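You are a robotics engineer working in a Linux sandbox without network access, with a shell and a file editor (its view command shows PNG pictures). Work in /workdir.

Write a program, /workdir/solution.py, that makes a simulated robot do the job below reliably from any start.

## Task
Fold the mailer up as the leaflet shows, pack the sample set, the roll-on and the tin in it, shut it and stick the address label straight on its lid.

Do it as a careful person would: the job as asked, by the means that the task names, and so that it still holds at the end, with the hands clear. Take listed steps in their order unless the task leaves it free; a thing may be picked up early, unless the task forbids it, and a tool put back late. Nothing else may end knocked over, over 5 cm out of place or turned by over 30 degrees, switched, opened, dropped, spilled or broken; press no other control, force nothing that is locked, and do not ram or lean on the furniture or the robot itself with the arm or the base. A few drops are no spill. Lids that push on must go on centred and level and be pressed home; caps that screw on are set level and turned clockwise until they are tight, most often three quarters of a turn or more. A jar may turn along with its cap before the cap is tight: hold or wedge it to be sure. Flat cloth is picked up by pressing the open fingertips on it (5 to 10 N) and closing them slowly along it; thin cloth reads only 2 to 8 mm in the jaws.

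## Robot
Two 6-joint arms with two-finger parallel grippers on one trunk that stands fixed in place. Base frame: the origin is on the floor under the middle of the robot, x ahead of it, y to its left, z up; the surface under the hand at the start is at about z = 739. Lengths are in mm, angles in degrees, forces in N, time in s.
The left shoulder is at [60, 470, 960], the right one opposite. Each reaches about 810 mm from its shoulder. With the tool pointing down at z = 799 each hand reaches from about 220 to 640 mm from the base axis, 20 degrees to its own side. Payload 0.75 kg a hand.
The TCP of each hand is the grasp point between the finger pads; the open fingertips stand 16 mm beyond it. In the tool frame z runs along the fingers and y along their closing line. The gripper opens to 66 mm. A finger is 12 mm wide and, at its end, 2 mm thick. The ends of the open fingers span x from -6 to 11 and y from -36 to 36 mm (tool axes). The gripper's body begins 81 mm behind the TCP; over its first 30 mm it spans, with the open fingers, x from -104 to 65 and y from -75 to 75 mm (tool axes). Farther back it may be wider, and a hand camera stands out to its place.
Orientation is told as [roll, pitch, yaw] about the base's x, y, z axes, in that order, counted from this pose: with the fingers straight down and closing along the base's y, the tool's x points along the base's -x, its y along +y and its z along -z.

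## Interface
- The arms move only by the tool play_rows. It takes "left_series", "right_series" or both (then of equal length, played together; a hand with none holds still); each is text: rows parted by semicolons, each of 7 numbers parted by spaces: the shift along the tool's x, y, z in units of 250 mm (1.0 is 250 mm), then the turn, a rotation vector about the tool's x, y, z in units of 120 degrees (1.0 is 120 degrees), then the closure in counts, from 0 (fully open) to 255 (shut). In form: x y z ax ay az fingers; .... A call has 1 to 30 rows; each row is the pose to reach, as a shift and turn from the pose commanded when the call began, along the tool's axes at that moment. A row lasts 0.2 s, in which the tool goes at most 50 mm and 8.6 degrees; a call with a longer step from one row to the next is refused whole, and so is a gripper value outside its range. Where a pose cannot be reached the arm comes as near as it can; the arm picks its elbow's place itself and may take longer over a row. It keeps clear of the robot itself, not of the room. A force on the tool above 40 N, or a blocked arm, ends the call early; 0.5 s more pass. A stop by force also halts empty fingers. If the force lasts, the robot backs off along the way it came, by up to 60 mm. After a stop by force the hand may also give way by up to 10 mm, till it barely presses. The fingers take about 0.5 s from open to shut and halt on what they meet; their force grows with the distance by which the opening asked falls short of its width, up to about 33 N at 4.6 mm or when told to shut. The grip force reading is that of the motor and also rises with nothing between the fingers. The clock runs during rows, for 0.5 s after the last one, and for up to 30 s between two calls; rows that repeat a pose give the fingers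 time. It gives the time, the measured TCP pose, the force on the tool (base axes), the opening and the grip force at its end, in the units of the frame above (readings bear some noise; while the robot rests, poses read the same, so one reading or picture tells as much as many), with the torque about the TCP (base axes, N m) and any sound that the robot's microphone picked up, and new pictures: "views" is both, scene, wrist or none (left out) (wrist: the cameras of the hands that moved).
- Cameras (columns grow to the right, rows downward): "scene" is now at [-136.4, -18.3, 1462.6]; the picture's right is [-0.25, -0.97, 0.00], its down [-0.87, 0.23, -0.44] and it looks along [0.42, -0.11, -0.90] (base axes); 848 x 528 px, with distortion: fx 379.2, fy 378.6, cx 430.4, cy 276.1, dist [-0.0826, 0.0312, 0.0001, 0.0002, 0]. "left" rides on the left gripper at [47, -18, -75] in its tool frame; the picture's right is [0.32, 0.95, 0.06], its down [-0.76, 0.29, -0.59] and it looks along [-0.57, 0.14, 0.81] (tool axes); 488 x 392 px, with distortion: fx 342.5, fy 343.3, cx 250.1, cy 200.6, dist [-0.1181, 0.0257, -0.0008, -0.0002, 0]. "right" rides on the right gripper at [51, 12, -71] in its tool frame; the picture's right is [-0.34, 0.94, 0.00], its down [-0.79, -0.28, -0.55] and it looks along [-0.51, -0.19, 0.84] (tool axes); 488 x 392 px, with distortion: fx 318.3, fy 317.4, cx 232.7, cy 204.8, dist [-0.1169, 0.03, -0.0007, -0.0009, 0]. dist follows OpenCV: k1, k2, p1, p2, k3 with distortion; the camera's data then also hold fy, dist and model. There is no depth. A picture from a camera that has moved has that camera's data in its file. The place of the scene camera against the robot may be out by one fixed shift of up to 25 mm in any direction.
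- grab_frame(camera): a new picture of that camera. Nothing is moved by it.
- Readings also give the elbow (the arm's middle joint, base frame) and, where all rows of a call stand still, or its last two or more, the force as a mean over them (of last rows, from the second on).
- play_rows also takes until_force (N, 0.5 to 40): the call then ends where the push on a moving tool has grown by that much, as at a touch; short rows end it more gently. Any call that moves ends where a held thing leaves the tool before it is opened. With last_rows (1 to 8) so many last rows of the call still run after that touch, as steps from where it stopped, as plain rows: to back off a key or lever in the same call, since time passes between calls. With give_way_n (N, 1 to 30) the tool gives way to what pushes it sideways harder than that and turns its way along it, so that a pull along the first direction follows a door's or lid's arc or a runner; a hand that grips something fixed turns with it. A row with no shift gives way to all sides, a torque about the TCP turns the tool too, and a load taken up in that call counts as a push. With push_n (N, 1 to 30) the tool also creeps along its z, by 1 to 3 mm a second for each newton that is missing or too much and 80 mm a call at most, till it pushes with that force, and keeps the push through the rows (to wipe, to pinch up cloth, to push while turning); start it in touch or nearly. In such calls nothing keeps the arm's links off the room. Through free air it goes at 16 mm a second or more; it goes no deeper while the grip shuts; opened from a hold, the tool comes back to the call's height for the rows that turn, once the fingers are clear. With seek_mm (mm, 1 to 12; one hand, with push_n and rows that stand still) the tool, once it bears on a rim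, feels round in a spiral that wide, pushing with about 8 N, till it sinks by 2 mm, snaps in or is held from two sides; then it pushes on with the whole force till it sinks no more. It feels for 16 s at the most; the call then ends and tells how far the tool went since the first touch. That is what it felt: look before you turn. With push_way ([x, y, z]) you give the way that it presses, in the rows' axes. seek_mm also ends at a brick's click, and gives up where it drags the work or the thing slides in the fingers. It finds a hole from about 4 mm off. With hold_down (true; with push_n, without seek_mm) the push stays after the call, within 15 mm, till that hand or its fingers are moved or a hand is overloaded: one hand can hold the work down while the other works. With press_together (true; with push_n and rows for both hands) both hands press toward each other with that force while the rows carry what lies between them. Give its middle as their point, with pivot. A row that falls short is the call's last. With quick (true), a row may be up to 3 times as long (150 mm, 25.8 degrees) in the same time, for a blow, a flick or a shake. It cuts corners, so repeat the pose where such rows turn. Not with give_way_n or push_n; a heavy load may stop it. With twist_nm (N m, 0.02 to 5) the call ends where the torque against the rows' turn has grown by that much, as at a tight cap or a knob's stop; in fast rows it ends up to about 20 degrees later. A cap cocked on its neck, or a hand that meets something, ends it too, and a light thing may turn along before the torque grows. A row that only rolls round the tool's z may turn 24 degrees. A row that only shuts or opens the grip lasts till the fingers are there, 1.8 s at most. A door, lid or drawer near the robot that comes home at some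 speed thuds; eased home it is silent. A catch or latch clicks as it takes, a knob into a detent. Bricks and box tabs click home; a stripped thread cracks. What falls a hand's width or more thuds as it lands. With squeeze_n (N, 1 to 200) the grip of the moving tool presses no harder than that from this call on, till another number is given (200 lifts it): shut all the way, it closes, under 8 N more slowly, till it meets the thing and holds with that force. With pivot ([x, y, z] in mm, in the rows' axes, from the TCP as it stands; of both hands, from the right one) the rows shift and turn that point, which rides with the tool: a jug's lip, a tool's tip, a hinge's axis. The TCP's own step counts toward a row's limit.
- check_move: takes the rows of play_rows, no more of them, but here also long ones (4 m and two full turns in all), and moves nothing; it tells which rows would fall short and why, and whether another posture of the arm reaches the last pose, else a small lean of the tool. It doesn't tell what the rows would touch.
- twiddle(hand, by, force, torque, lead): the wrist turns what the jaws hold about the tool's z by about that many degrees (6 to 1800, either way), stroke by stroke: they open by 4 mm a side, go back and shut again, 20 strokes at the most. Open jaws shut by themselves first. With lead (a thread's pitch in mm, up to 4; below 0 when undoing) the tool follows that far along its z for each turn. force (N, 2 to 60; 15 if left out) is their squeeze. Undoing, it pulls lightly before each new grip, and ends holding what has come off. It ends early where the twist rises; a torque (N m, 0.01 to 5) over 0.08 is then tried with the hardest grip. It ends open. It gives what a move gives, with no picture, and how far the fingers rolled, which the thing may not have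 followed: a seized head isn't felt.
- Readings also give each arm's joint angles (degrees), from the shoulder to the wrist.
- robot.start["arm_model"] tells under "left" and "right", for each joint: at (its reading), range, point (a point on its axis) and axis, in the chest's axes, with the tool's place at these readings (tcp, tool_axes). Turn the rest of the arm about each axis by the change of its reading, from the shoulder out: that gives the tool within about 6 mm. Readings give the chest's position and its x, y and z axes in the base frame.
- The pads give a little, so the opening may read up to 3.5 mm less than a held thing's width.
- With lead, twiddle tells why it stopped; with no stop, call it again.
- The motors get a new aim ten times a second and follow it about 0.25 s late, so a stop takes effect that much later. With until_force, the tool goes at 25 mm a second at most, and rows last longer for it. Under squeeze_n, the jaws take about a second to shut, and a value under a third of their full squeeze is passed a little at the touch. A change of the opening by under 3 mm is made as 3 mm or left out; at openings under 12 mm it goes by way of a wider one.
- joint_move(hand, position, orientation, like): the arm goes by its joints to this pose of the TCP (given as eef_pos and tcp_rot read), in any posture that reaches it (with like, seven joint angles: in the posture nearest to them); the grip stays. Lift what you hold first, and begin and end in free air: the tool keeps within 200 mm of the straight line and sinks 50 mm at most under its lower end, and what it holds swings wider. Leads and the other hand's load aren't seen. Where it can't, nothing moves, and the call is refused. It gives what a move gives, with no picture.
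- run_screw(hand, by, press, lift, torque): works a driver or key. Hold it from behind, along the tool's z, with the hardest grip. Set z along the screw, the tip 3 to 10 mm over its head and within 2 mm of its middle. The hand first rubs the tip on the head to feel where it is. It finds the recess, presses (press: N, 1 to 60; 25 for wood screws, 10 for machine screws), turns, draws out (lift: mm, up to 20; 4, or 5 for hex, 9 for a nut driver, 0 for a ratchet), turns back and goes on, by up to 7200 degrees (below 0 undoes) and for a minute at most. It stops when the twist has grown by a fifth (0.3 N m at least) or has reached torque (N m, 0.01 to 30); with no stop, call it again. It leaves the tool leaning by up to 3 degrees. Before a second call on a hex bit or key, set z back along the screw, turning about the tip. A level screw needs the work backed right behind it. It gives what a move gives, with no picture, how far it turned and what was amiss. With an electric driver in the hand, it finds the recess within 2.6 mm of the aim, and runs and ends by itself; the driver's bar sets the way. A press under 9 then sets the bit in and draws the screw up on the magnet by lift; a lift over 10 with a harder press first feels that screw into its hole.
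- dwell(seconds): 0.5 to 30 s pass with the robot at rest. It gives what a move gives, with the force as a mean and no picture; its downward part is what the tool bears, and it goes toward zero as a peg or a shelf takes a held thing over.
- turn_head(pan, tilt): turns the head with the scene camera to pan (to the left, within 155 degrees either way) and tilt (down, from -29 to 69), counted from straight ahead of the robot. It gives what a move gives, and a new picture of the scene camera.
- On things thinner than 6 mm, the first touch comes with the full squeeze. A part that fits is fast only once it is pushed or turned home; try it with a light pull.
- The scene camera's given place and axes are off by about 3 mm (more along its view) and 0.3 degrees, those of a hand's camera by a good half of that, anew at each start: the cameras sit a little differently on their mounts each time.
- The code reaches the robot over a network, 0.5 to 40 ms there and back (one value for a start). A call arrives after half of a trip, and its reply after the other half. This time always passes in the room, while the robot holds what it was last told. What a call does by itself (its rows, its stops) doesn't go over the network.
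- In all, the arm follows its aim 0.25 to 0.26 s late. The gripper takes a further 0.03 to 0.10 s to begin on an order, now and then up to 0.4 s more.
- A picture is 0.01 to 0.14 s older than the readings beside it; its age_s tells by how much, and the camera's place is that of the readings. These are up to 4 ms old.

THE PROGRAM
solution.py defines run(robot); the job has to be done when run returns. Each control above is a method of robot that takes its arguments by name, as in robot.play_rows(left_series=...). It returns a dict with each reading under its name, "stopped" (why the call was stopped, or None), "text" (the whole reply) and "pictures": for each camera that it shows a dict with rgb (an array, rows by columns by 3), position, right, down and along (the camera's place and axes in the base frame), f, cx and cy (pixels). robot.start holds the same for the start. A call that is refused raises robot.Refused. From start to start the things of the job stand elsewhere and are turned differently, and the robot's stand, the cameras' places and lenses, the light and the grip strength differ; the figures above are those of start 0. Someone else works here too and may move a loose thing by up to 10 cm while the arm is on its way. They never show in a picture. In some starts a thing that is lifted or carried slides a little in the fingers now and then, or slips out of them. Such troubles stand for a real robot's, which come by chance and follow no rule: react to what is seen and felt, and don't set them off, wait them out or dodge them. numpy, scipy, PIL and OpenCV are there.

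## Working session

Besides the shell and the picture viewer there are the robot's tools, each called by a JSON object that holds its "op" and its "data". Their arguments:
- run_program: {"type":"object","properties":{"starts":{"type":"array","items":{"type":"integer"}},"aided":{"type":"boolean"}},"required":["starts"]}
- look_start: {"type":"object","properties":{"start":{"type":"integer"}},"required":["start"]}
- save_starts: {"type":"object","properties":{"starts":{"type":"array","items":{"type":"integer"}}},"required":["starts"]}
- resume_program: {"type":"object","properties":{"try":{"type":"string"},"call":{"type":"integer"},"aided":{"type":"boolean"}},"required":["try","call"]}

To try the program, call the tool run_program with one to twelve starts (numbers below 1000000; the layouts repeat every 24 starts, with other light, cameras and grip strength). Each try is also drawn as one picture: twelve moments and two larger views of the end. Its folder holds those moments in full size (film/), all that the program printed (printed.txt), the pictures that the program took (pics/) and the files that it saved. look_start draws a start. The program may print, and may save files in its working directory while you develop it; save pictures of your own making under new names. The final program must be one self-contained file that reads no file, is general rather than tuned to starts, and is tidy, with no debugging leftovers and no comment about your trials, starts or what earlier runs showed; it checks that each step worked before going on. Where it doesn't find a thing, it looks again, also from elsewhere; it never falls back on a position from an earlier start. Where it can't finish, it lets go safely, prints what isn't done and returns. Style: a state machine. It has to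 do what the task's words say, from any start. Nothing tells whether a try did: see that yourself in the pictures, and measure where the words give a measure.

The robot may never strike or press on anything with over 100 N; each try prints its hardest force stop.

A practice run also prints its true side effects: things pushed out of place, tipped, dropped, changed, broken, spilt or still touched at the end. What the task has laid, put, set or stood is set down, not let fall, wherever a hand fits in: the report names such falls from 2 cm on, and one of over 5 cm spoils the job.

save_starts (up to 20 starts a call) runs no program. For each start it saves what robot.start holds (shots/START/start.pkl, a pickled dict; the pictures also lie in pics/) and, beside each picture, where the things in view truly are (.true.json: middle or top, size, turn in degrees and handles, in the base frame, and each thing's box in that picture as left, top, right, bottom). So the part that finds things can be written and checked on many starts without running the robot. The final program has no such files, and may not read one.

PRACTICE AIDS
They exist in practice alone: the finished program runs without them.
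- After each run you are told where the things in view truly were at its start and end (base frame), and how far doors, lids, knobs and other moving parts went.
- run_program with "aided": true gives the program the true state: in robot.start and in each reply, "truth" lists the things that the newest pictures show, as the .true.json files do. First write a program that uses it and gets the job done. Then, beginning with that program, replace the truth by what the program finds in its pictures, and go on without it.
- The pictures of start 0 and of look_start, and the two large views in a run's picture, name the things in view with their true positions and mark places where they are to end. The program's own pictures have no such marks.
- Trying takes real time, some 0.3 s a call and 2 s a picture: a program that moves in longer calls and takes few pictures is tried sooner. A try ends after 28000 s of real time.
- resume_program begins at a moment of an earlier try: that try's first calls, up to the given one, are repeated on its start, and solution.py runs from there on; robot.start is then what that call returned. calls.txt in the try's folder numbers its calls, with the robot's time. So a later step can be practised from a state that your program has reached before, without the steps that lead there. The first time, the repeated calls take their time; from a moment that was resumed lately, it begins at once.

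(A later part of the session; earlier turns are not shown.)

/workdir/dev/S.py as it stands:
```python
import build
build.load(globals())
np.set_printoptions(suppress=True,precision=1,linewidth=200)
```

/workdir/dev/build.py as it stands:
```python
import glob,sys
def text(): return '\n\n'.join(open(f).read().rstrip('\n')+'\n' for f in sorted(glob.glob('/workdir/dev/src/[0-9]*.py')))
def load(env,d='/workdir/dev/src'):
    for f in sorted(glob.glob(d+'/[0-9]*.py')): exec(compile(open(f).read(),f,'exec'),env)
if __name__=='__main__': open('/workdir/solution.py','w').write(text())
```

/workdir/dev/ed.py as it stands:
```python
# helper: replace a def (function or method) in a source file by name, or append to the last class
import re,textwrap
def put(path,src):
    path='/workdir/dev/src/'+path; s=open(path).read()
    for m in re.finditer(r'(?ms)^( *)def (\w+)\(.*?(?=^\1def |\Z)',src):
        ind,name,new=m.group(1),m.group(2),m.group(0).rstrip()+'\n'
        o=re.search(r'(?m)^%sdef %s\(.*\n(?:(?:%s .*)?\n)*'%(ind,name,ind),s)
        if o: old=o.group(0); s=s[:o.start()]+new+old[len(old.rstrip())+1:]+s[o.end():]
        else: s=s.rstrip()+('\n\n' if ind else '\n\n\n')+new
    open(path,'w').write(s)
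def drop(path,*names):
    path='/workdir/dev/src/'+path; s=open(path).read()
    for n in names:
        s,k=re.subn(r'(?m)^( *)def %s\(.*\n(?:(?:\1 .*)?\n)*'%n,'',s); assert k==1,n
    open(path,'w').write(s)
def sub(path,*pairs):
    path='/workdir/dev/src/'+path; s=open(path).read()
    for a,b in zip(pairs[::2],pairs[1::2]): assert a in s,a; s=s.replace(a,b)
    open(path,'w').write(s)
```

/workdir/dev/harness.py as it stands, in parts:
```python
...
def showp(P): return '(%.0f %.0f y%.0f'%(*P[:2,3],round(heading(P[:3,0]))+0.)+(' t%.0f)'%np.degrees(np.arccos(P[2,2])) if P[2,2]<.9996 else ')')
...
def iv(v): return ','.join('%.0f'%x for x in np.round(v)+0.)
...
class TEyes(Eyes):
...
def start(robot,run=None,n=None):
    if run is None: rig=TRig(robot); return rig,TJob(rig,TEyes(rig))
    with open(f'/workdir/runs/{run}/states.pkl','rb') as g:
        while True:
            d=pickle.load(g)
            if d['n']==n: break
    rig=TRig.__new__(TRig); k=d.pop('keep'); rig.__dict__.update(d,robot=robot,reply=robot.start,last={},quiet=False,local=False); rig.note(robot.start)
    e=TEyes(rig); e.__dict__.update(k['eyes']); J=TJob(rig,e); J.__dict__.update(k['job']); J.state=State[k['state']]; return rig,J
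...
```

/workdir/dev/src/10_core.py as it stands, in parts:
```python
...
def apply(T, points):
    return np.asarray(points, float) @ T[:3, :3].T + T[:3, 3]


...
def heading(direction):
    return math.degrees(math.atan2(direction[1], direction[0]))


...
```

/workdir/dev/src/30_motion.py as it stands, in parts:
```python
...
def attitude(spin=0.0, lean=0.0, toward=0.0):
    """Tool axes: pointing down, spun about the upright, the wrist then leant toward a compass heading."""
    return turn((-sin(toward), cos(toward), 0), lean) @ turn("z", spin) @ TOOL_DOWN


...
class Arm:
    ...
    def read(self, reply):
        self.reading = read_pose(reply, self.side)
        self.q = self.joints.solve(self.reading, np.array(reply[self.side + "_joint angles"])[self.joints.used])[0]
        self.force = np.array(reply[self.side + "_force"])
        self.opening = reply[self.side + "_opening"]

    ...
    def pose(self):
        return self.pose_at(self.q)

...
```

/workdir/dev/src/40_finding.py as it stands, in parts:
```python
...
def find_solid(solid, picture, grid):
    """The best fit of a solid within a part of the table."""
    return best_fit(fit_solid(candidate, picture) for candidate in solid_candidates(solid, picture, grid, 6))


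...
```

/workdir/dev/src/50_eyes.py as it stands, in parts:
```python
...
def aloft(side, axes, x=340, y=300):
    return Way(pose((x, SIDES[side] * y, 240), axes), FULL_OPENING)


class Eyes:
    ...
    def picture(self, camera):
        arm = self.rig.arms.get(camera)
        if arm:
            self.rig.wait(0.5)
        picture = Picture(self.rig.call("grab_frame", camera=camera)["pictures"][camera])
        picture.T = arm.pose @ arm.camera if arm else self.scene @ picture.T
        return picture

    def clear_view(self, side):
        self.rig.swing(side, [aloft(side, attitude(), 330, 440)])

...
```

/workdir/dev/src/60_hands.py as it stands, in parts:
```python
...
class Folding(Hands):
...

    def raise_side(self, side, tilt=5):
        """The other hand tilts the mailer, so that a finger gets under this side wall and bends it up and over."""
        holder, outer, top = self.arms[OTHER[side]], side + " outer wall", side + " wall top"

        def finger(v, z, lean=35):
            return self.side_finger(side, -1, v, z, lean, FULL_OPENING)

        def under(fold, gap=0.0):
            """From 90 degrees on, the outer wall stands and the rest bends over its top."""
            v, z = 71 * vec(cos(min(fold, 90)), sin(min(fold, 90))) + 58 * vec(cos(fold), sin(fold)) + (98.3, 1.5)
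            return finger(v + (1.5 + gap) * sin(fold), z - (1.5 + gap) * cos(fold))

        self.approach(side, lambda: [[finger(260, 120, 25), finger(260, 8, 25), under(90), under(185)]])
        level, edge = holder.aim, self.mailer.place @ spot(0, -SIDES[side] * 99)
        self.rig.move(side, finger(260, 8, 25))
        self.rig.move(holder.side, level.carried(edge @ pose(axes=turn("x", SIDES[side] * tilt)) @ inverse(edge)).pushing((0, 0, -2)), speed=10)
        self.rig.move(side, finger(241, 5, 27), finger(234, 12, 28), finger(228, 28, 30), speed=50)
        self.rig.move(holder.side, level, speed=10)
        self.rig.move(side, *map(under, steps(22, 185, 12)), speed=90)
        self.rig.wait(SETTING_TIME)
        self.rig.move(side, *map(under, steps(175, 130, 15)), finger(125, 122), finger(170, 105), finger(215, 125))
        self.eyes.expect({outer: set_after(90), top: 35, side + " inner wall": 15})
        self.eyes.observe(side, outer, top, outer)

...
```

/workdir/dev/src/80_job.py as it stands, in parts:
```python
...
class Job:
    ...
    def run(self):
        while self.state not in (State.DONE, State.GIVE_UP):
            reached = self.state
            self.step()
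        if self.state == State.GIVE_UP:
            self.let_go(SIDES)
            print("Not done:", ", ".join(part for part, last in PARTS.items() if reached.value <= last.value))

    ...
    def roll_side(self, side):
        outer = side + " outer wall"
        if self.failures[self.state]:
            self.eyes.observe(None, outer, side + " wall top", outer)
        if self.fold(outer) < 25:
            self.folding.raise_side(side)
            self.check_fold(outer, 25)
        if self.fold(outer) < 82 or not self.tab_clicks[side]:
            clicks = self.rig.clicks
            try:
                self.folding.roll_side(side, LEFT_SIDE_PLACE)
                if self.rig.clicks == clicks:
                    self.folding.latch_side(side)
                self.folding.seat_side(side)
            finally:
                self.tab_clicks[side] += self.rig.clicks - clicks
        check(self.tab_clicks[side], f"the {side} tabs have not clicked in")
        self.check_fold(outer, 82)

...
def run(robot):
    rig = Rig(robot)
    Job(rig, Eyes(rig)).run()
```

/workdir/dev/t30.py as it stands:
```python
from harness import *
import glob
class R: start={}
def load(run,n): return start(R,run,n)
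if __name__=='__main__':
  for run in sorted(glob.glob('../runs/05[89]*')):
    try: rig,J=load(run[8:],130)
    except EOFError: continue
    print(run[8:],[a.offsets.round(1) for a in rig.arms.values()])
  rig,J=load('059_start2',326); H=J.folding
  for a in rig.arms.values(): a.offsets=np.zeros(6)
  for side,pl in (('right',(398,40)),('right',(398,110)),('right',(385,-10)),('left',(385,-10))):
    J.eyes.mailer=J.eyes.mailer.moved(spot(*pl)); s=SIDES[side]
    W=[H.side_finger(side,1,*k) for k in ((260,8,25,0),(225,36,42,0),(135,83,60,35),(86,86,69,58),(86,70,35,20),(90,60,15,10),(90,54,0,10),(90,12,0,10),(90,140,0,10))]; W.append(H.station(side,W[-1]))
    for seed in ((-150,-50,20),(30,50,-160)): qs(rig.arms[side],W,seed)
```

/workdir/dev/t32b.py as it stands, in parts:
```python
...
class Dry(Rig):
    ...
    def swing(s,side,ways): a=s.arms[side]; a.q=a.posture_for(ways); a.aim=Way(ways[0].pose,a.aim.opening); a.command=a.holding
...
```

```bash
cd /workdir/dev; cat > e_.py <<'E'
from ed import *
sub('60_hands.py','def raise_side(self, side, tilt=5):','def raise_side(self, side, tilt):')
sub('80_job.py','self.folding.raise_side(side)','self.folding.raise_side(side, 6 + 2 * min(2, self.failures[self.state]))')
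E
python3 e_.py; cat > exp.py <<'E'
import S; S.TRIES=4; TEyes.cheat=False
rig,J=start(robot); pk=J.carrying.pack; done=[]
x=rig.truth['sample set']['centre'][0]
def pack(name):
    if not done and (abs(x-604)<2 or abs(rig.truth['address label']['centre'][0]-491)<2):
        done.append(1); e=J.eyes
        for side in SIDES:
          for spin,lean,toward,X,Y in LOOKOUTS:
            rig.swing(side,[aloft(side,attitude(SIDES[side]*spin,lean,SIDES[side]*toward),X,Y)]); P=e.picture(side)
            print('\nLOOK',side,spin,*('%s%s %.2f'%(n[0],showp(f.shape.place),f.support) for n,g in (e.goods if side=='left' else {'label':LABEL}).items() for f in [find_solid(g,P,GOODS_AREA if side=='left' else LABEL_AREA)] if f.support>.5),end='')
          e.clear_view(side)
    pk(name)
J.carrying.pack=pack
J.run(); print('\nEND',J.state)
E
```

```text
(no output)
```

{"op": "run_program", "data": {"starts": [19,13,18,14,2,9], "aided": true}}

```text
start 19: the program ran to its end; ended at 1027 s after 633 calls; force stops 0; side effects: none; picture: runs/075_start19/film.png
truly, at the start (base frame, mm): mailer middle [346.0, -114.0, 732.0], turned -117.0 degrees; sample set middle [604.0, 60.0, 738.0], turned -135.0 degrees; mailer inside top [350.0, -116.0, 733.0], turned -117.0 degrees; roll-on middle [496.0, 172.0, 738.0], turned -173.0 degrees; tin middle [321.0, 146.0, 739.0], turned -8.0 degrees; address label middle [455.0, -422.0, 806.0], turned -88.0 degrees; mailer right back ear middle [375.0, -264.0, 732.0], turned to 0.0 degrees (shut 90.0, open 0.0); mailer right outer wall middle [286.0, -233.0, 732.0], turned to -0.0 degrees (shut 90.0, open 0.0); mailer right wall top middle [269.0, -268.0, 732.0], turned to 0.0 degrees (shut 90.0, open 0.0);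 mailer left front ear middle [318.0, 37.0, 732.0], turned to -0.0 degrees (shut 90.0, open 0.0); mailer right lid wing middle [463.0, -299.0, 732.0], turned to 0.0 degrees (shut 90.0, open 0.0); mailer back wall middle [431.0, -156.0, 732.0], turned to -0.0 degrees (shut 90.0, open 0.0); mailer right inner wall middle [251.0, -302.0, 732.0], turned to 0.0 degrees (shut 90.0, open 0.0); mailer left wall top middle [424.0, 41.0, 732.0], turned to 0.0 degrees (shut 90.0, open 0.0); mailer left outer wall middle [407.0, 6.0, 732.0], turned to -0.0 degrees (shut 90.0, open 0.0); mailer left inner wall middle [441.0, 75.0, 732.0], turned to 0.0 degrees (shut 90.0, open 0.0)
truly, at the end (base frame, mm): mailer middle [375.0, -19.0, 732.0], turned -90.0 degrees; sample set middle [598.0, 64.0, 738.0], turned -136.0 degrees; mailer inside top [379.0, -19.0, 733.0], turned -90.0 degrees; roll-on middle [378.0, -77.0, 741.0], turned 0.0 degrees; tin middle [376.0, 32.0, 742.0], turned 12.0 degrees; address label middle [455.0, -422.0, 806.0], turned -88.0 degrees; mailer right lid wing middle [435.0, -132.0, 860.0], turned to 1.1 degrees (shut 90.0, open 0.0); mailer left lid wing middle [435.0, 95.0, 861.0], turned to 1.2 degrees (shut 90.0, open 0.0); mailer left wall top middle [375.0, 76.0, 803.0], turned to 93.1 degrees (shut 90.0, open 0.0); mailer right wall top middle [375.0, -114.0, 803.0], turned to 93.9 degrees (shut 90.0, open 0.0); mailer left outer wall middle [375.0, 80.0, 768.0], turned to 89.6 degrees (shut 90.0, open 0.0); mailer right outer wall middle [375.0, -117.0, 768.0], turned to 89.6 degrees (shut 90.0, open 0.0); mailer left inner wall middle [375.0, 72.0, 768.0], turned to 86.3 degrees (shut 90.0, open 0.0); mailer right inner wall middle [375.0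, -110.0, 768.0], turned to 85.6 degrees (shut 90.0, open 0.0); label feeder middle [498.0, -420.0, 768.0], turned -88.0 degrees; mailer tuck flap middle [437.0, -19.0, 950.0], turned to -0.0 degrees (shut 90.0, open 0.0)
truly, parts that move: mailer right back ear turns from 90 (shut) to 0 (open) degrees: 0 at the start, 0 to 145.4 on the way, 89.5 at the end; mailer right outer wall turns from 90 (shut) to 0 (open) degrees: -0 at the start, -0 to 90.3 on the way, 89.6 at the end; mailer right wall top turns from 90 (shut) to 0 (open) degrees: 0 at the start, 0 to 94.8 on the way, 93.9 at the end; mailer left front ear turns from 90 (shut) to 0 (open) degrees: -0 at the start, -24.6 to 144.5 on the way, 89.5 at the end; mailer right lid wing turns from 90 (shut) to 0 (open) degrees: 0 at the start, -1.2 to 1.2 on the way, 1.1 at the end; mailer back wall turns from 90 (shut) to 0 (open) degrees: -0 at the start, -0 to 91.2 on the way, 89.4 at the end; mailer right inner wall turns from 90 (shut) to 0 (open) degrees: 0 at the start, 0 to 110 on the way, 85.6 at the end; mailer left wall top turns from 90 (shut) to 0 (open) degrees: 0 at the start, 0 to 94.1 on the way, 93.1 at the end

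start 13: the program ran to its end; ended at 1133 s after 691 calls; force stops 0; side effects: none; picture: runs/075_start13/film.png
truly, at the start (base frame, mm): mailer middle [259.0, -83.0, 736.0], turned -89.0 degrees; sample set middle [572.0, 112.0, 743.0], turned -14.0 degrees; mailer inside top [263.0, -83.0, 738.0], turned -89.0 degrees; roll-on middle [371.0, 161.0, 743.0], turned -177.0 degrees; tin middle [258.0, 234.0, 743.0], turned -39.0 degrees; address label middle [491.0, -382.0, 810.0], turned -135.0 degrees; mailer left back ear middle [350.0, 40.0, 736.0], turned to 0.0 degrees (shut 90.0, open 0.0); mailer back wall middle [354.0, -81.0, 736.0], turned to -0.0 degrees (shut 90.0, open 0.0); mailer left wall top middle [256.0, 90.0, 736.0], turned to 0.0 degrees (shut 90.0, open 0.0); mailer left inner wall middle [255.0, 128.0, 736.0], turned to 0.0 degrees (shut 90.0, open 0.0); mailer left outer wall middle [257.0, 51.0, 736.0], turned to -0.0 degrees (shut 90.0, open 0.0); mailer right back ear middle [354.0, -203.0, 736.0], turned to 0.0 degrees (shut 90.0, open 0.0); mailer left lid wing middle [444.0, 34.0, 736.0], turned to 0.0 degrees (shut 90.0, open 0.0); mailer right outer wall middle [261.0, -217.0, 736.0], turned to -0.0 degrees (shut 90.0, open 0.0); mailer lid middle [446.0, -80.0, 736.0], turned to -0.0 degrees (shut 90.0, open 0.0); mailer right lid wing middle [448.0, -193.0, 736.0], turned to 0.0 degrees (shut 90.0, open 0.0)
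truly, at the end (base frame, mm): address label middle [374.0, -33.0, 807.0], turned -91.0 degrees; mailer left wall top middle [373.0, 76.0, 807.0], turned to 93.2 degrees (shut 90.0, open 0.0); mailer right wall top middle [370.0, -115.0, 807.0], turned to 92.7 degrees (shut 90.0, open 0.0); mailer left outer wall middle [373.0, 79.0, 772.0], turned to 89.6 degrees (shut 90.0, open 0.0); mailer right outer wall middle [370.0, -118.0, 772.0], turned to 89.6 degrees (shut 90.0, open 0.0); mailer left inner wall middle [373.0, 72.0, 772.0], turned to 86.3 degrees (shut 90.0, open 0.0); mailer right inner wall middle [370.0, -111.0, 772.0], turned to 86.7 degrees (shut 90.0, open 0.0); label feeder middle [521.0, -412.0, 772.0], turned -135.0 degrees; mailer lid middle [371.0, -20.0, 805.0], turned to 91.3 degrees (shut 90.0, open 0.0); mailer front wall middle [312.0, -19.0, 772.0], turned to 89.3 degrees (shut 90.0, open 0.0); mailer tuck flap middle [315.0, -19.0, 771.0], turned to 88.4 degrees (shut 90.0, open 0.0); mailer back wall middle [429.0, -21.0, 772.0], turned to 91.0 degrees (shut 90.0, open 0.0); face cloth middle [274.0, -689.0, 761.0], its own corners [[252.0, -628.0, 740.0], [302.0, -732.0, 742.0], [328.0, -798.0, 740.0], [317.0, -648.0, 771.0]], 23% lying open
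truly, parts that move: mailer left back ear turns from 90 (shut) to 0 (open) degrees: 0 at the start, 0 to 148 on the way, 89.5 at the end; mailer back wall turns from 90 (shut) to 0 (open) degrees: -0 at the start, -0 to 91.8 on the way, 91 at the end; mailer left wall top turns from 90 (shut) to 0 (open) degrees: 0 at the start, 0 to 94.2 on the way, 93.2 at the end; mailer left inner wall turns from 90 (shut) to 0 (open) degrees: 0 at the start, 0 to 109.9 on the way, 86.3 at the end; mailer left outer wall turns from 90 (shut) to 0 (open) degrees: -0 at the start, -0 to 90.3 on the way, 89.6 at the end; mailer right back ear turns from 90 (shut) to 0 (open) degrees: 0 at the start, 0 to 147.8 on the way, 89.5 at the end; mailer left lid wing turns from 90 (shut) to 0 (open) degrees: 0 at the start, 0 to 157.3 on the way, 92.9 at the end; mailer right outer wall turns from 90 (shut) to 0 (open) degrees: -0 at the start, -0 to 90.4 on the way, 89.6 at the end

start 18: the program ran to its end; ended at 1110 s after 672 calls; force stops 0; side effects: none; picture: runs/075_start18/film.png
truly, at the start (base frame, mm): mailer middle [303.0, -140.0, 733.0], turned -97.0 degrees; sample set middle [260.0, 209.0, 739.0], turned 2.0 degrees; mailer inside top [307.0, -140.0, 734.0], turned -97.0 degrees; roll-on middle [506.0, 103.0, 739.0], turned -170.0 degrees; tin middle [576.0, 49.0, 740.0], turned -155.0 degrees; address label middle [441.0, -405.0, 806.0], turned -99.0 degrees; mailer right back ear middle [382.0, -271.0, 733.0], turned to 0.0 degrees (shut 90.0, open 0.0); label feeder middle [484.0, -412.0, 769.0], turned -99.0 degrees; mailer right outer wall middle [288.0, -273.0, 733.0], turned to -0.0 degrees (shut 90.0, open 0.0); mailer right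 wall top middle [283.0, -312.0, 733.0], turned to 0.0 degrees (shut 90.0, open 0.0); mailer right lid wing middle [476.0, -274.0, 733.0], turned to 0.0 degrees (shut 90.0, open 0.0); mailer right inner wall middle [279.0, -349.0, 733.0], turned to 0.0 degrees (shut 90.0, open 0.0); mailer back wall middle [397.0, -151.0, 733.0], turned to -0.0 degrees (shut 90.0, open 0.0); mailer lid middle [489.0, -161.0, 733.0], turned to -0.0 degrees (shut 90.0, open 0.0); mailer left inner wall middle [327.0, 70.0, 733.0], turned to 0.0 degrees (shut 90.0, open 0.0); mailer left wall top middle [323.0, 32.0, 733.0], turned to 0.0 degrees (shut 90.0, open 0.0)
truly, at the end (base frame, mm): address label middle [383.0, -32.0, 803.0], turned -90.0 degrees; mailer left wall top middle [378.0, 79.0, 804.0], turned to 93.1 degrees (shut 90.0, open 0.0); mailer right wall top middle [379.0, -112.0, 804.0], turned to 92.9 degrees (shut 90.0, open 0.0); label feeder middle [484.0, -412.0, 769.0], turned -99.0 degrees; mailer left outer wall middle [377.0, 82.0, 768.0], turned to 89.6 degrees (shut 90.0, open 0.0); mailer right outer wall middle [380.0, -115.0, 768.0], turned to 89.6 degrees (shut 90.0, open 0.0); mailer left inner wall middle [378.0, 75.0, 768.0], turned to 86.3 degrees (shut 90.0, open 0.0); mailer right inner wall middle [379.0, -108.0, 768.0], turned to 86.5 degrees (shut 90.0, open 0.0); mailer lid middle [379.0, -16.0, 801.0], turned to 91.3 degrees (shut 90.0, open 0.0); mailer front wall middle [319.0, -17.0, 768.0], turned to 89.3 degrees (shut 90.0, open 0.0); mailer tuck flap middle [322.0, -17.0, 767.0], turned to 88.3 degrees (shut 90.0, open 0.0); mailer back wall middle [437.0, -16.0, 768.0], turned to 91.0 degrees (shut 90.0, open 0.0)
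truly, parts that move: mailer right back ear turns from 90 (shut) to 0 (open) degrees: 0 at the start, 0 to 148.1 on the way, 89.5 at the end; mailer right outer wall turns from 90 (shut) to 0 (open) degrees: -0 at the start, -0.1 to 90.3 on the way, 89.6 at the end; mailer right wall top turns from 90 (shut) to 0 (open) degrees: 0 at the start, 0 to 94.3 on the way, 92.9 at the end; mailer right lid wing turns from 90 (shut) to 0 (open) degrees: 0 at the start, -1.6 to 155.3 on the way, 91.9 at the end; mailer right inner wall turns from 90 (shut) to 0 (open) degrees: 0 at the start, 0 to 110.4 on the way, 86.5 at the end; mailer back wall turns from 90 (shut) to 0 (open) degrees: -0 at the start, -0 to 91.6 on the way, 91 at the end; mailer lid turns from 90 (shut) to 0 (open) degrees: -0 at the start, -1.8 to 91.3 on the way, 91.3 at the end; mailer left inner wall turns from 90 (shut) to 0 (open) degrees: 0 at the start, 0 to 110.3 on the way, 86.3 at the end

start 14: the program ran to its end; ended at 1123 s after 696 calls; force stops 0; side effects: none; picture: runs/075_start14/film.png
truly, at the start (base frame, mm): mailer middle [276.0, 40.0, 731.0], turned -86.0 degrees; sample set middle [455.0, 285.0, 738.0], turned 111.0 degrees; mailer inside top [280.0, 40.0, 733.0], turned -86.0 degrees; roll-on middle [623.0, 226.0, 738.0], turned -102.0 degrees; tin middle [367.0, 318.0, 738.0], turned -65.0 degrees; address label middle [523.0, -302.0, 805.0], turned -86.0 degrees; mailer right back ear middle [378.0, -74.0, 731.0], turned to 0.0 degrees (shut 90.0, open 0.0); mailer right outer wall middle [286.0, -94.0, 731.0], turned to -0.0 degrees (shut 90.0, open 0.0); mailer right wall top middle [289.0, -132.0, 731.0], turned to 0.0 degrees (shut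 90.0, open 0.0); mailer right inner wall middle [292.0, -170.0, 731.0], turned to 0.0 degrees (shut 90.0, open 0.0); mailer left inner wall middle [261.0, 251.0, 731.0], turned to 0.0 degrees (shut 90.0, open 0.0); mailer back wall middle [371.0, 47.0, 731.0], turned to -0.0 degrees (shut 90.0, open 0.0); mailer right lid wing middle [471.0, -60.0, 731.0], turned to 0.0 degrees (shut 90.0, open 0.0); mailer left wall top middle [264.0, 212.0, 731.0], turned to 0.0 degrees (shut 90.0, open 0.0); mailer left back ear middle [360.0, 168.0, 731.0], turned to 0.0 degrees (shut 90.0, open 0.0); mailer left outer wall middle [267.0, 174.0, 731.0], turned to -0.0 degrees (shut 90.0, open 0.0)
truly, at the end (base frame, mm): address label middle [378.0, -23.0, 802.0], turned -90.0 degrees; mailer right wall top middle [374.0, -104.0, 802.0], turned to 93.5 degrees (shut 90.0, open 0.0); mailer left wall top middle [374.0, 86.0, 802.0], turned to 93.7 degrees (shut 90.0, open 0.0); mailer right outer wall middle [374.0, -107.0, 767.0], turned to 89.6 degrees (shut 90.0, open 0.0); mailer left outer wall middle [374.0, 90.0, 767.0], turned to 89.6 degrees (shut 90.0, open 0.0); mailer right inner wall middle [374.0, -100.0, 767.0], turned to 85.9 degrees (shut 90.0, open 0.0); mailer left inner wall middle [374.0, 83.0, 767.0], turned to 85.7 degrees (shut 90.0, open 0.0); label feeder middle [566.0, -298.0, 767.0], turned -86.0 degrees; mailer lid middle [374.0, -9.0, 800.0], turned to 91.3 degrees (shut 90.0, open 0.0); mailer front wall middle [315.0, -9.0, 767.0], turned to 89.3 degrees (shut 90.0, open 0.0); mailer tuck flap middle [318.0, -9.0, 766.0], turned to 88.4 degrees (shut 90.0, open 0.0); mailer back wall middle [432.0, -9.0, 767.0], turned to 91.0 degrees (shut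 90.0, open 0.0); face cloth middle [429.0, -582.0, 756.0], its own corners [[397.0, -526.0, 735.0], [464.0, -619.0, 737.0], [501.0, -680.0, 735.0], [463.0, -534.0, 766.0]], 23% lying open
truly, parts that move: mailer right back ear turns from 90 (shut) to 0 (open) degrees: 0 at the start, 0 to 150.9 on the way, 89.5 at the end; mailer right outer wall turns from 90 (shut) to 0 (open) degrees: -0 at the start, -0.1 to 90.3 on the way, 89.6 at the end; mailer right wall top turns from 90 (shut) to 0 (open) degrees: 0 at the start, 0 to 94.8 on the way, 93.5 at the end; mailer right inner wall turns from 90 (shut) to 0 (open) degrees: 0 at the start, 0 to 110.4 on the way, 85.9 at the end; mailer left inner wall turns from 90 (shut) to 0 (open) degrees: 0 at the start, 0 to 110.5 on the way, 85.7 at the end; mailer back wall turns from 90 (shut) to 0 (open) degrees: -0 at the start, -0 to 91.1 on the way, 91 at the end; mailer right lid wing turns from 90 (shut) to 0 (open) degrees: 0 at the start, -2.2 to 157.1 on the way, 93.1 at the end; mailer left wall top turns from 90 (shut) to 0 (open) degrees: 0 at the start, 0 to 94.1 on the way, 93.7 at the end

start 2: the program ran to its end; ended at 1136 s after 672 calls; force stops 0; side effects: none; picture: runs/075_start2/film.png
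truly, at the start (base frame, mm): mailer middle [315.0, -145.0, 733.0], turned -105.0 degrees; sample set middle [534.0, 1.0, 740.0], turned -124.0 degrees; mailer inside top [319.0, -146.0, 735.0], turned -105.0 degrees; roll-on middle [581.0, 124.0, 740.0], turned -154.0 degrees; tin middle [327.0, 152.0, 739.0], turned 53.0 degrees; address label middle [487.0, -443.0, 807.0], turned -127.0 degrees; mailer left inner wall middle [369.0, 59.0, 733.0], turned to 0.0 degrees (shut 90.0, open 0.0); mailer right back ear middle [374.0, -286.0, 733.0], turned to 0.0 degrees (shut 90.0, open 0.0); mailer left wall top middle [360.0, 22.0, 733.0], turned to -0.0 degrees (shut 90.0, open 0.0); mailer right lid wing middle [467.0, -303.0, 733.0], turned to 0.0 degrees (shut 90.0, open 0.0); mailer back wall middle [406.0, -169.0, 733.0], turned to -0.0 degrees (shut 90.0, open 0.0); mailer left outer wall middle [349.0, -15.0, 733.0], turned to 0.0 degrees (shut 90.0, open 0.0); mailer lid middle [496.0, -193.0, 733.0], turned to 0.0 degrees (shut 90.0, open 0.0); mailer left front ear middle [256.0, -4.0, 733.0], turned to 0.0 degrees (shut 90.0, open 0.0); mailer right outer wall middle [280.0, -274.0, 733.0], turned to 0.0 degrees (shut 90.0, open 0.0); mailer right wall top middle [270.0, -312.0, 733.0], turned to -0.0 degrees (shut 90.0, open 0.0)
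truly, at the end (base frame, mm): address label middle [374.0, -24.0, 804.0], turned -90.0 degrees; mailer left wall top middle [372.0, 86.0, 804.0], turned to 93.0 degrees (shut 90.0, open 0.0); mailer right wall top middle [371.0, -104.0, 804.0], turned to 93.0 degrees (shut 90.0, open 0.0); mailer left outer wall middle [372.0, 90.0, 769.0], turned to 89.6 degrees (shut 90.0, open 0.0); mailer right outer wall middle [371.0, -107.0, 769.0], turned to 89.6 degrees (shut 90.0, open 0.0); mailer left inner wall middle [372.0, 82.0, 769.0], turned to 86.4 degrees (shut 90.0, open 0.0); mailer right inner wall middle [371.0, -100.0, 769.0], turned to 86.4 degrees (shut 90.0, open 0.0); label feeder middle [522.0, -469.0, 769.0], turned -127.0 degrees; mailer lid middle [372.0, -9.0, 802.0], turned to 91.4 degrees (shut 90.0, open 0.0); mailer front wall middle [312.0, -8.0, 769.0], turned to 89.4 degrees (shut 90.0, open 0.0); mailer tuck flap middle [315.0, -8.0, 768.0], turned to 88.2 degrees (shut 90.0, open 0.0); mailer back wall middle [430.0, -9.0, 769.0], turned to 90.9 degrees (shut 90.0, open 0.0)
truly, parts that move: mailer left inner wall turns from 90 (shut) to 0 (open) degrees: 0 at the start, 0 to 110.2 on the way, 86.4 at the end; mailer right back ear turns from 90 (shut) to 0 (open) degrees: 0 at the start, 0 to 148.6 on the way, 89.5 at the end; mailer left wall top turns from 90 (shut) to 0 (open) degrees: -0 at the start, -0 to 94.1 on the way, 93 at the end; mailer right lid wing turns from 90 (shut) to 0 (open) degrees: 0 at the start, -1.3 to 153.9 on the way, 91.3 at the end; mailer back wall turns from 90 (shut) to 0 (open) degrees: -0 at the start, -0 to 91.3 on the way, 90.9 at the end; mailer left outer wall turns from 90 (shut) to 0 (open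) degrees: 0 at the start, 0 to 90.4 on the way, 89.6 at the end; mailer lid turns from 90 (shut) to 0 (open) degrees: 0 at the start, -1.4 to 91.5 on the way, 91.4 at the end; mailer left front ear turns from 90 (shut) to 0 (open) degrees: 0 at the start, -24.5 to 144.8 on the way, 89.5 at the end

start 9: the program ran to its end; ended at 1118 s after 658 calls; force stops 0; side effects: none; picture: runs/075_start9/film.png
truly, at the start (base frame, mm): mailer middle [262.0, -52.0, 732.0], turned -126.0 degrees; sample set middle [572.0, 109.0, 739.0], turned 55.0 degrees; mailer inside top [265.0, -54.0, 734.0], turned -126.0 degrees; roll-on middle [447.0, 184.0, 739.0], turned -39.0 degrees; tin middle [259.0, 183.0, 739.0], turned 109.0 degrees; address label middle [542.0, -378.0, 806.0], turned -79.0 degrees; mailer back wall middle [339.0, -108.0, 732.0], turned to -0.0 degrees (shut 90.0, open 0.0); mailer left inner wall middle [387.0, 119.0, 732.0], turned to 0.0 degrees (shut 90.0, open 0.0); mailer lid middle [413.0, -163.0, 732.0], turned to -0.0 degrees (shut 90.0, open 0.0); mailer right back ear middle [266.0, -205.0, 732.0], turned to 0.0 degrees (shut 90.0, open 0.0); mailer left wall top middle [364.0, 88.0, 732.0], turned to 0.0 degrees (shut 90.0, open 0.0); mailer left back ear middle [409.0, -9.0, 732.0], turned to 0.0 degrees (shut 90.0, open 0.0); mailer right lid wing middle [346.0, -254.0, 732.0], turned to 0.0 degrees (shut 90.0, open 0.0); mailer left outer wall middle [341.0, 56.0, 732.0], turned to -0.0 degrees (shut 90.0, open 0.0); mailer right outer wall middle [183.0, -160.0, 732.0], turned to -0.0 degrees (shut 90.0, open 0.0); mailer left front ear middle [259.0, 101.0, 732.0], turned to -0.0 degrees (shut 90.0, open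 0.0)
truly, at the end (base frame, mm): address label middle [376.0, -33.0, 803.0], turned -90.0 degrees; mailer left wall top middle [374.0, 77.0, 803.0], turned to 93.2 degrees (shut 90.0, open 0.0); mailer right wall top middle [371.0, -113.0, 803.0], turned to 93.1 degrees (shut 90.0, open 0.0); mailer left outer wall middle [374.0, 81.0, 768.0], turned to 89.6 degrees (shut 90.0, open 0.0); mailer right outer wall middle [371.0, -116.0, 768.0], turned to 89.6 degrees (shut 90.0, open 0.0); mailer left inner wall middle [374.0, 74.0, 768.0], turned to 86.2 degrees (shut 90.0, open 0.0); mailer right inner wall middle [371.0, -109.0, 768.0], turned to 86.3 degrees (shut 90.0, open 0.0); label feeder middle [585.0, -370.0, 768.0], turned -79.0 degrees; mailer lid middle [373.0, -18.0, 801.0], turned to 91.3 degrees (shut 90.0, open 0.0); mailer front wall middle [313.0, -17.0, 768.0], turned to 89.3 degrees (shut 90.0, open 0.0); mailer tuck flap middle [316.0, -17.0, 767.0], turned to 88.3 degrees (shut 90.0, open 0.0); mailer back wall middle [431.0, -19.0, 768.0], turned to 91.0 degrees (shut 90.0, open 0.0); face cloth middle [301.0, -684.0, 757.0], its own corners [[276.0, -624.0, 736.0], [330.0, -725.0, 738.0], [359.0, -791.0, 736.0], [341.0, -641.0, 767.0]], 23% lying open
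truly, parts that move: mailer back wall turns from 90 (shut) to 0 (open) degrees: -0 at the start, -0 to 91.2 on the way, 91 at the end; mailer left inner wall turns from 90 (shut) to 0 (open) degrees: 0 at the start, 0 to 110.5 on the way, 86.2 at the end; mailer lid turns from 90 (shut) to 0 (open) degrees: -0 at the start, -1.8 to 91.4 on the way, 91.3 at the end; mailer right back ear turns from 90 (shut) to 0 (open) degrees: 0 at the start, 0 to 149.6 on the way, 89.5 at the end; mailer left wall top turns from 90 (shut) to 0 (open) degrees: 0 at the start, 0 to 94.2 on the way, 93.2 at the end; mailer left back ear turns from 90 (shut) to 0 (open) degrees: 0 at the start, 0 to 146.5 on the way, 89.5 at the end; mailer right lid wing turns from 90 (shut) to 0 (open) degrees: 0 at the start, -2.1 to 153.3 on the way, 90.2 at the end; mailer left outer wall turns from 90 (shut) to 0 (open) degrees: -0 at the start, -0 to 90.4 on the way, 89.6 at the end
```

```bash
cd /workdir/dev; ./ov 075; ./fin 075; grep -a -h -E 'LOOK|REFUSED|#! [lr]' ../runs/075_start*/out.txt | cut -c1-120; for f in ../runs/075_start*/out.txt; do grep -a 'raise_side' $f | grep -a -v '^#' | grep -a -o ' t[0-9]*)' | tr '\n' ' '; echo -n ' | '; done
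```

```text
075_start2 671 END State.DONE
075_start9 657 END State.DONE
075_start13 690 END State.DONE
075_start14 435 PACK: the sample set is not between the fingers; 695 END State.DONE
075_start18 671 END State.DONE
075_start19 542 PACK: the sample set does not lie where it was; 572 PACK: the sample set does not lie where it was; 599 PACK: the sample set does not lie where it was; 626 PACK: the sample set does not lie where it was; 632 END State.GIVE_UP
075_start2 (371 -8 y0) liw:86 llw:93 riw:86 s(1,55,12 y-2 t0) r(1,2,12 y0 t0) t(3,-50,10 y-45 t0) a(2,-15,72 y0 t2) thuds 0 stops 0
075_start9 (377 -20 y-1) lwt:93 liw:86 rwt:93 riw:86 s(2,-6,12 y0 t0) r(1,-60,12 y0 t0) t(3,53,12 y6 t0) a(2,-15,72 y1 t2) thuds 0 stops 0
075_start13 (377 -23 y-1) lwt:93 liw:86 riw:87 rlw:94 s(3,-6,12 y0 t0) r(0,-59,12 y1 t0) t(2,57,12 y40 t0) a(2,-12,72 y0 t2) thuds 0 stops 0
075_start14 (376 -8 y0) lwt:94 liw:86 rwt:94 riw:86 rlw:93 s(1,46,12 y-1 t0) r(1,0,12 y0 t0) t(2,-51,12 y-64 t0) a(3,-15,72 y0 t2) thuds 0 stops 0
075_start18 (377 -22 y1) lwt:93 liw:86 riw:86 s(2,51,10 y0 t0) r(3,1,10 y0 t0) t(5,-49,12 y-16 t0) a(3,-14,72 y-1 t2) thuds 0 stops 0
075_start19 (383 -18 y0) lid:-0 tf:-0 lwt:93 liw:86 llw:1 rwt:94 riw:86 rlw:1 s(223,83,8 y44 t0) r(3,-58,10 y0 t0) t(1,51,12 y12 t0) a(80,-403,76 y2 t0) thuds 0 stops 0
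#! left roll_side:433 room j4 4 jump 13
#! left latch_side:452 room j4 4 jump 0
#! left latch_side:452 room j4 4 jump 0
#! left latch_side:453 room j4 4 jump 0
#! left seat_side:458 room j4 4 jump 18
LOOK left 0
LOOK left 0 s(575 110 y-14) 0.69 r(516 233 y-55) 0.92
LOOK left 150 s(577 109 y-14) 0.85 r(516 233 y-55) 0.95 t(611 225 y0) 0.93
LOOK left 180 s(577 110 y-15) 0.87 r(516 232 y-55) 0.95
LOOK left -150 s(578 110 y-14) 0.88 r(517 232 y-55) 0.94 t(611 225 y0) 0.97
LOOK left -120 s(577 110 y-13) 0.85 r(517 232 y-55) 0.82 t(610 225 y0) 0.92
LOOK right 0
LOOK right 0
LOOK right 150
LOOK right 180
LOOK right -150 l(494 -383 y-45) 0.90
LOOK right -120 l(609 -225 y-82) 0.52
#! right latch_side:444 room j4 4 jump 1
#! right seat_side:458 room j4 4 jump 16
#! recover
#! left pick_up:182 room j2 2 jump 1
#! left pick_up:184 room j2 2 jump 1
#! left carry:195 room j2 2 jump 2
#! right roll_in:338 room j2 4 jump 4
#! right roll_in:339 room j2 3 jump 7
#! right roll_side:433 room j4 4 jump 12
#! right latch_side:444 room j4 4 jump 1
#! right seat_side:458 room j4 4 jump 16
#! left roll_side:433 room j4 4 jump 14
#! left latch_side:444 room j4 4 jump 2
#! left seat_side:458 room j4 4 jump 18
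#! left carry:195 room j2 4 jump 2
#! left lift_back_wall:215 room j2 2 jump 11
#! left lift_back_wall:216 room j2 2 jump 17
#! right seat_side:458 room j4 4 jump 17
LOOK left 0
LOOK left 0 s(611 61 y44) 0.71 r(531 166 y-90) 0.80 t(597 164 y0) 0.86
LOOK left 150 r(532 168 y-90) 0.91 t(596 165 y0) 0.95
LOOK left 180 s(612 61 y45) 0.78 r(532 166 y-90) 0.93 t(596 163 y0) 0.97
LOOK left -150 s(612 62 y45) 0.92 r(532 168 y-90) 0.84 t(596 164 y0) 0.97
LOOK left -120 s(613 59 y45) 0.88 r(533 166 y-90) 0.85 t(599 162 y0) 0.97
LOOK right 0
LOOK right 0
LOOK right 150
LOOK right 180
LOOK right -150 l(462 -420 y2) 0.83
LOOK right -120
#! recover
#! recover
#! recover
#! recover
  632 1027s release:115  [L lag 1,2,-1 F -6,1,-2 o66]#! recoverNot done: packing the goods, shutting the lid, sticking t
#! right roll_side:433 room j4 4 jump 13
#! right latch_side:444 room j4 4 jump 1
#! right latch_side:447 room j4 4 jump 1
#! right latch_side:450 room j4 4 jump 0
#! right latch_side:452 room j4 4 jump 0
#! right latch_side:452 room j4 4 jump 0
#! right latch_side:453 room j4 4 jump 0
#! right seat_side:458 room j4 3 jump 16
#! left sight_blank:68 room j2 3 jump 32
#! left carry:195 room j6 4 jump 7
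 t3)  t2)  t5)  t5)  |  t3)  t2)  t3)  t3)  |  t3)  t2)  t5)  t5)  |  t3)  t3)  t4)  t4)  |  t3)  t2)  t4)  t4)  |  t3)  t2)  t4)  t4)  | 
```

```bash
cd /workdir/dev; ./show 075_start19 520 575 150 | grep -v -E 'pictures|release'; cat > t53.py <<'E'
from t30 import *
import re
run='075_start19'
for n in [int(m) for m in re.findall(r'(?m)^  (\d+) \d+s drag',open('../runs/%s/out.txt'%run,errors='ignore').read())][-4:]:
    rig,J=load(run,n-1); a=rig.arms['left']; R=a.pose[:3,:3]; z=R[:,2]
    print(n,'lean %.0f toward %.0f'%(np.degrees(np.arccos(-z[2])),heading(-z)),'up',R[2].round(2),'tip',apply(a.pose,(0,0,16)).round(),iv(a.q),a.offsets.round(1),'lowest body',apply(a.pose,HAND_BODY)[:,2].min().round())
E
python3 t53.py
```

```text
  520 851s look_inside:251  [L lag 0,0,4 F -3,8,-1 o66]
  521 853s look_inside:251  [L lag 1,-1,0 F 2,-4,0 o66]
## 521 853s PACK 
# 522 put_in_place:198 (383 -18 y0) lwt:93 liw:86 ERR 0,-1,0 lwt-7 liw+8
# 523_scene sample set 
  524 862s come_over:118  q 19,-13,138,66,36,-8
  525 866s come_over:119  [L lag -3,-5,1 F -9,4,1 o0]
  526 868s touch_down:131  [L lag -1,2,-3 F 3,-2,5 o0]
  527 869s touch_down:132  [L lag 0,0,0 F 4,-2,8 o0]
  528 873s drag:140 samp(610,62,8 y-135 t0) [L lag -6,6,-11 F 5,-3,-4 o0]
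  529 875s draw_nearer:166  [L lag 2,2,1 F 4,-2,-3 o0]
  530 877s draw_nearer:166  [L lag 0,-1,1 F 3,-2,-1 o0]
  531 879s come_over:118  q 20,10,102,31,86,52
  532 881s come_over:119  [L lag -2,-3,0 F -12,5,0 o66]
# 534_left sample set 
  535 884s look_closely:126  [L lag 2,5,3 F 13,-3,-2 o66]
  536 886s look_closely:126  [L lag 1,-1,-1 F 6,-2,-1 o66]
# seek sample set (609 62 y44) ERR -1,0,-1PACK: the sample set does not lie where it was
#! recover
## 551 900s PACK 
# 552 put_in_place:198 (383 -18 y0) lwt:93 liw:86 rwt:94 riw:86 ERR 0,-1,0 lwt-7 liw+8 rwt-8 riw+8
# 553_scene sample set 
  554 908s come_over:118  q 19,-13,138,66,37,-7
  555 912s come_over:119  [L lag -5,-4,0 F -9,5,2 o0]
  556 914s touch_down:131  [L lag -2,1,-2 F 3,-2,6 o0]
  557 915s touch_down:132  [L lag 0,0,0 F 6,-4,7 o0]
  558 919s drag:140 samp(608,64,8 y-135 t0) [L lag -6,5,-10 F 5,-4,-4 o0]
  559 921s draw_nearer:166  [L lag 1,2,2 F 4,-2,-3 o0]
  560 922s draw_nearer:166  [L lag 0,-1,1 F 5,-1,-1 o0]
  561 924s come_over:118  q 19,10,102,31,86,52
  562 927s come_over:119  [L lag -1,-2,-1 F -12,5,1 o66]
# 564_left sample set 
  565 930s look_closely:126  [L lag 3,2,0 F 12,-3,-2 o66]
  566 932s look_closely:126  [L lag 1,-1,1 F 6,-1,0 o66]
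# seek sample set (606 64 y44) ERR -2,0,-1PACK: the sample set does not lie where it was
#! recover
528 lean 48 toward 118 up [ 0.  -0.7 -0.7] tip [618.  58.  17.] 29,64,56,56,32,11 [ 0.1  0.6 -0.6 -1.1 -2.6  4.4] lowest body 20.0
558 lean 48 toward 118 up [ 0.  -0.7 -0.7] tip [614.  58.  17.] 29,63,57,58,31,9 [ 0.1  0.6 -0.6 -1.1 -2.6  4.4] lowest body 20.0
585 lean 48 toward 118 up [ 0.  -0.7 -0.7] tip [611.  58.  17.] 29,62,58,59,31,8 [ 0.1  0.6 -0.6 -1.1 -2.6  4.4] lowest body 21.0
612 lean 61 toward 119 up [-0.  -0.9 -0.5] tip [609.  57.  22.] 28,62,67,102,32,-36 [ 0.1  0.6 -0.6 -1.1 -2.6  4.4] lowest body -1.0
```

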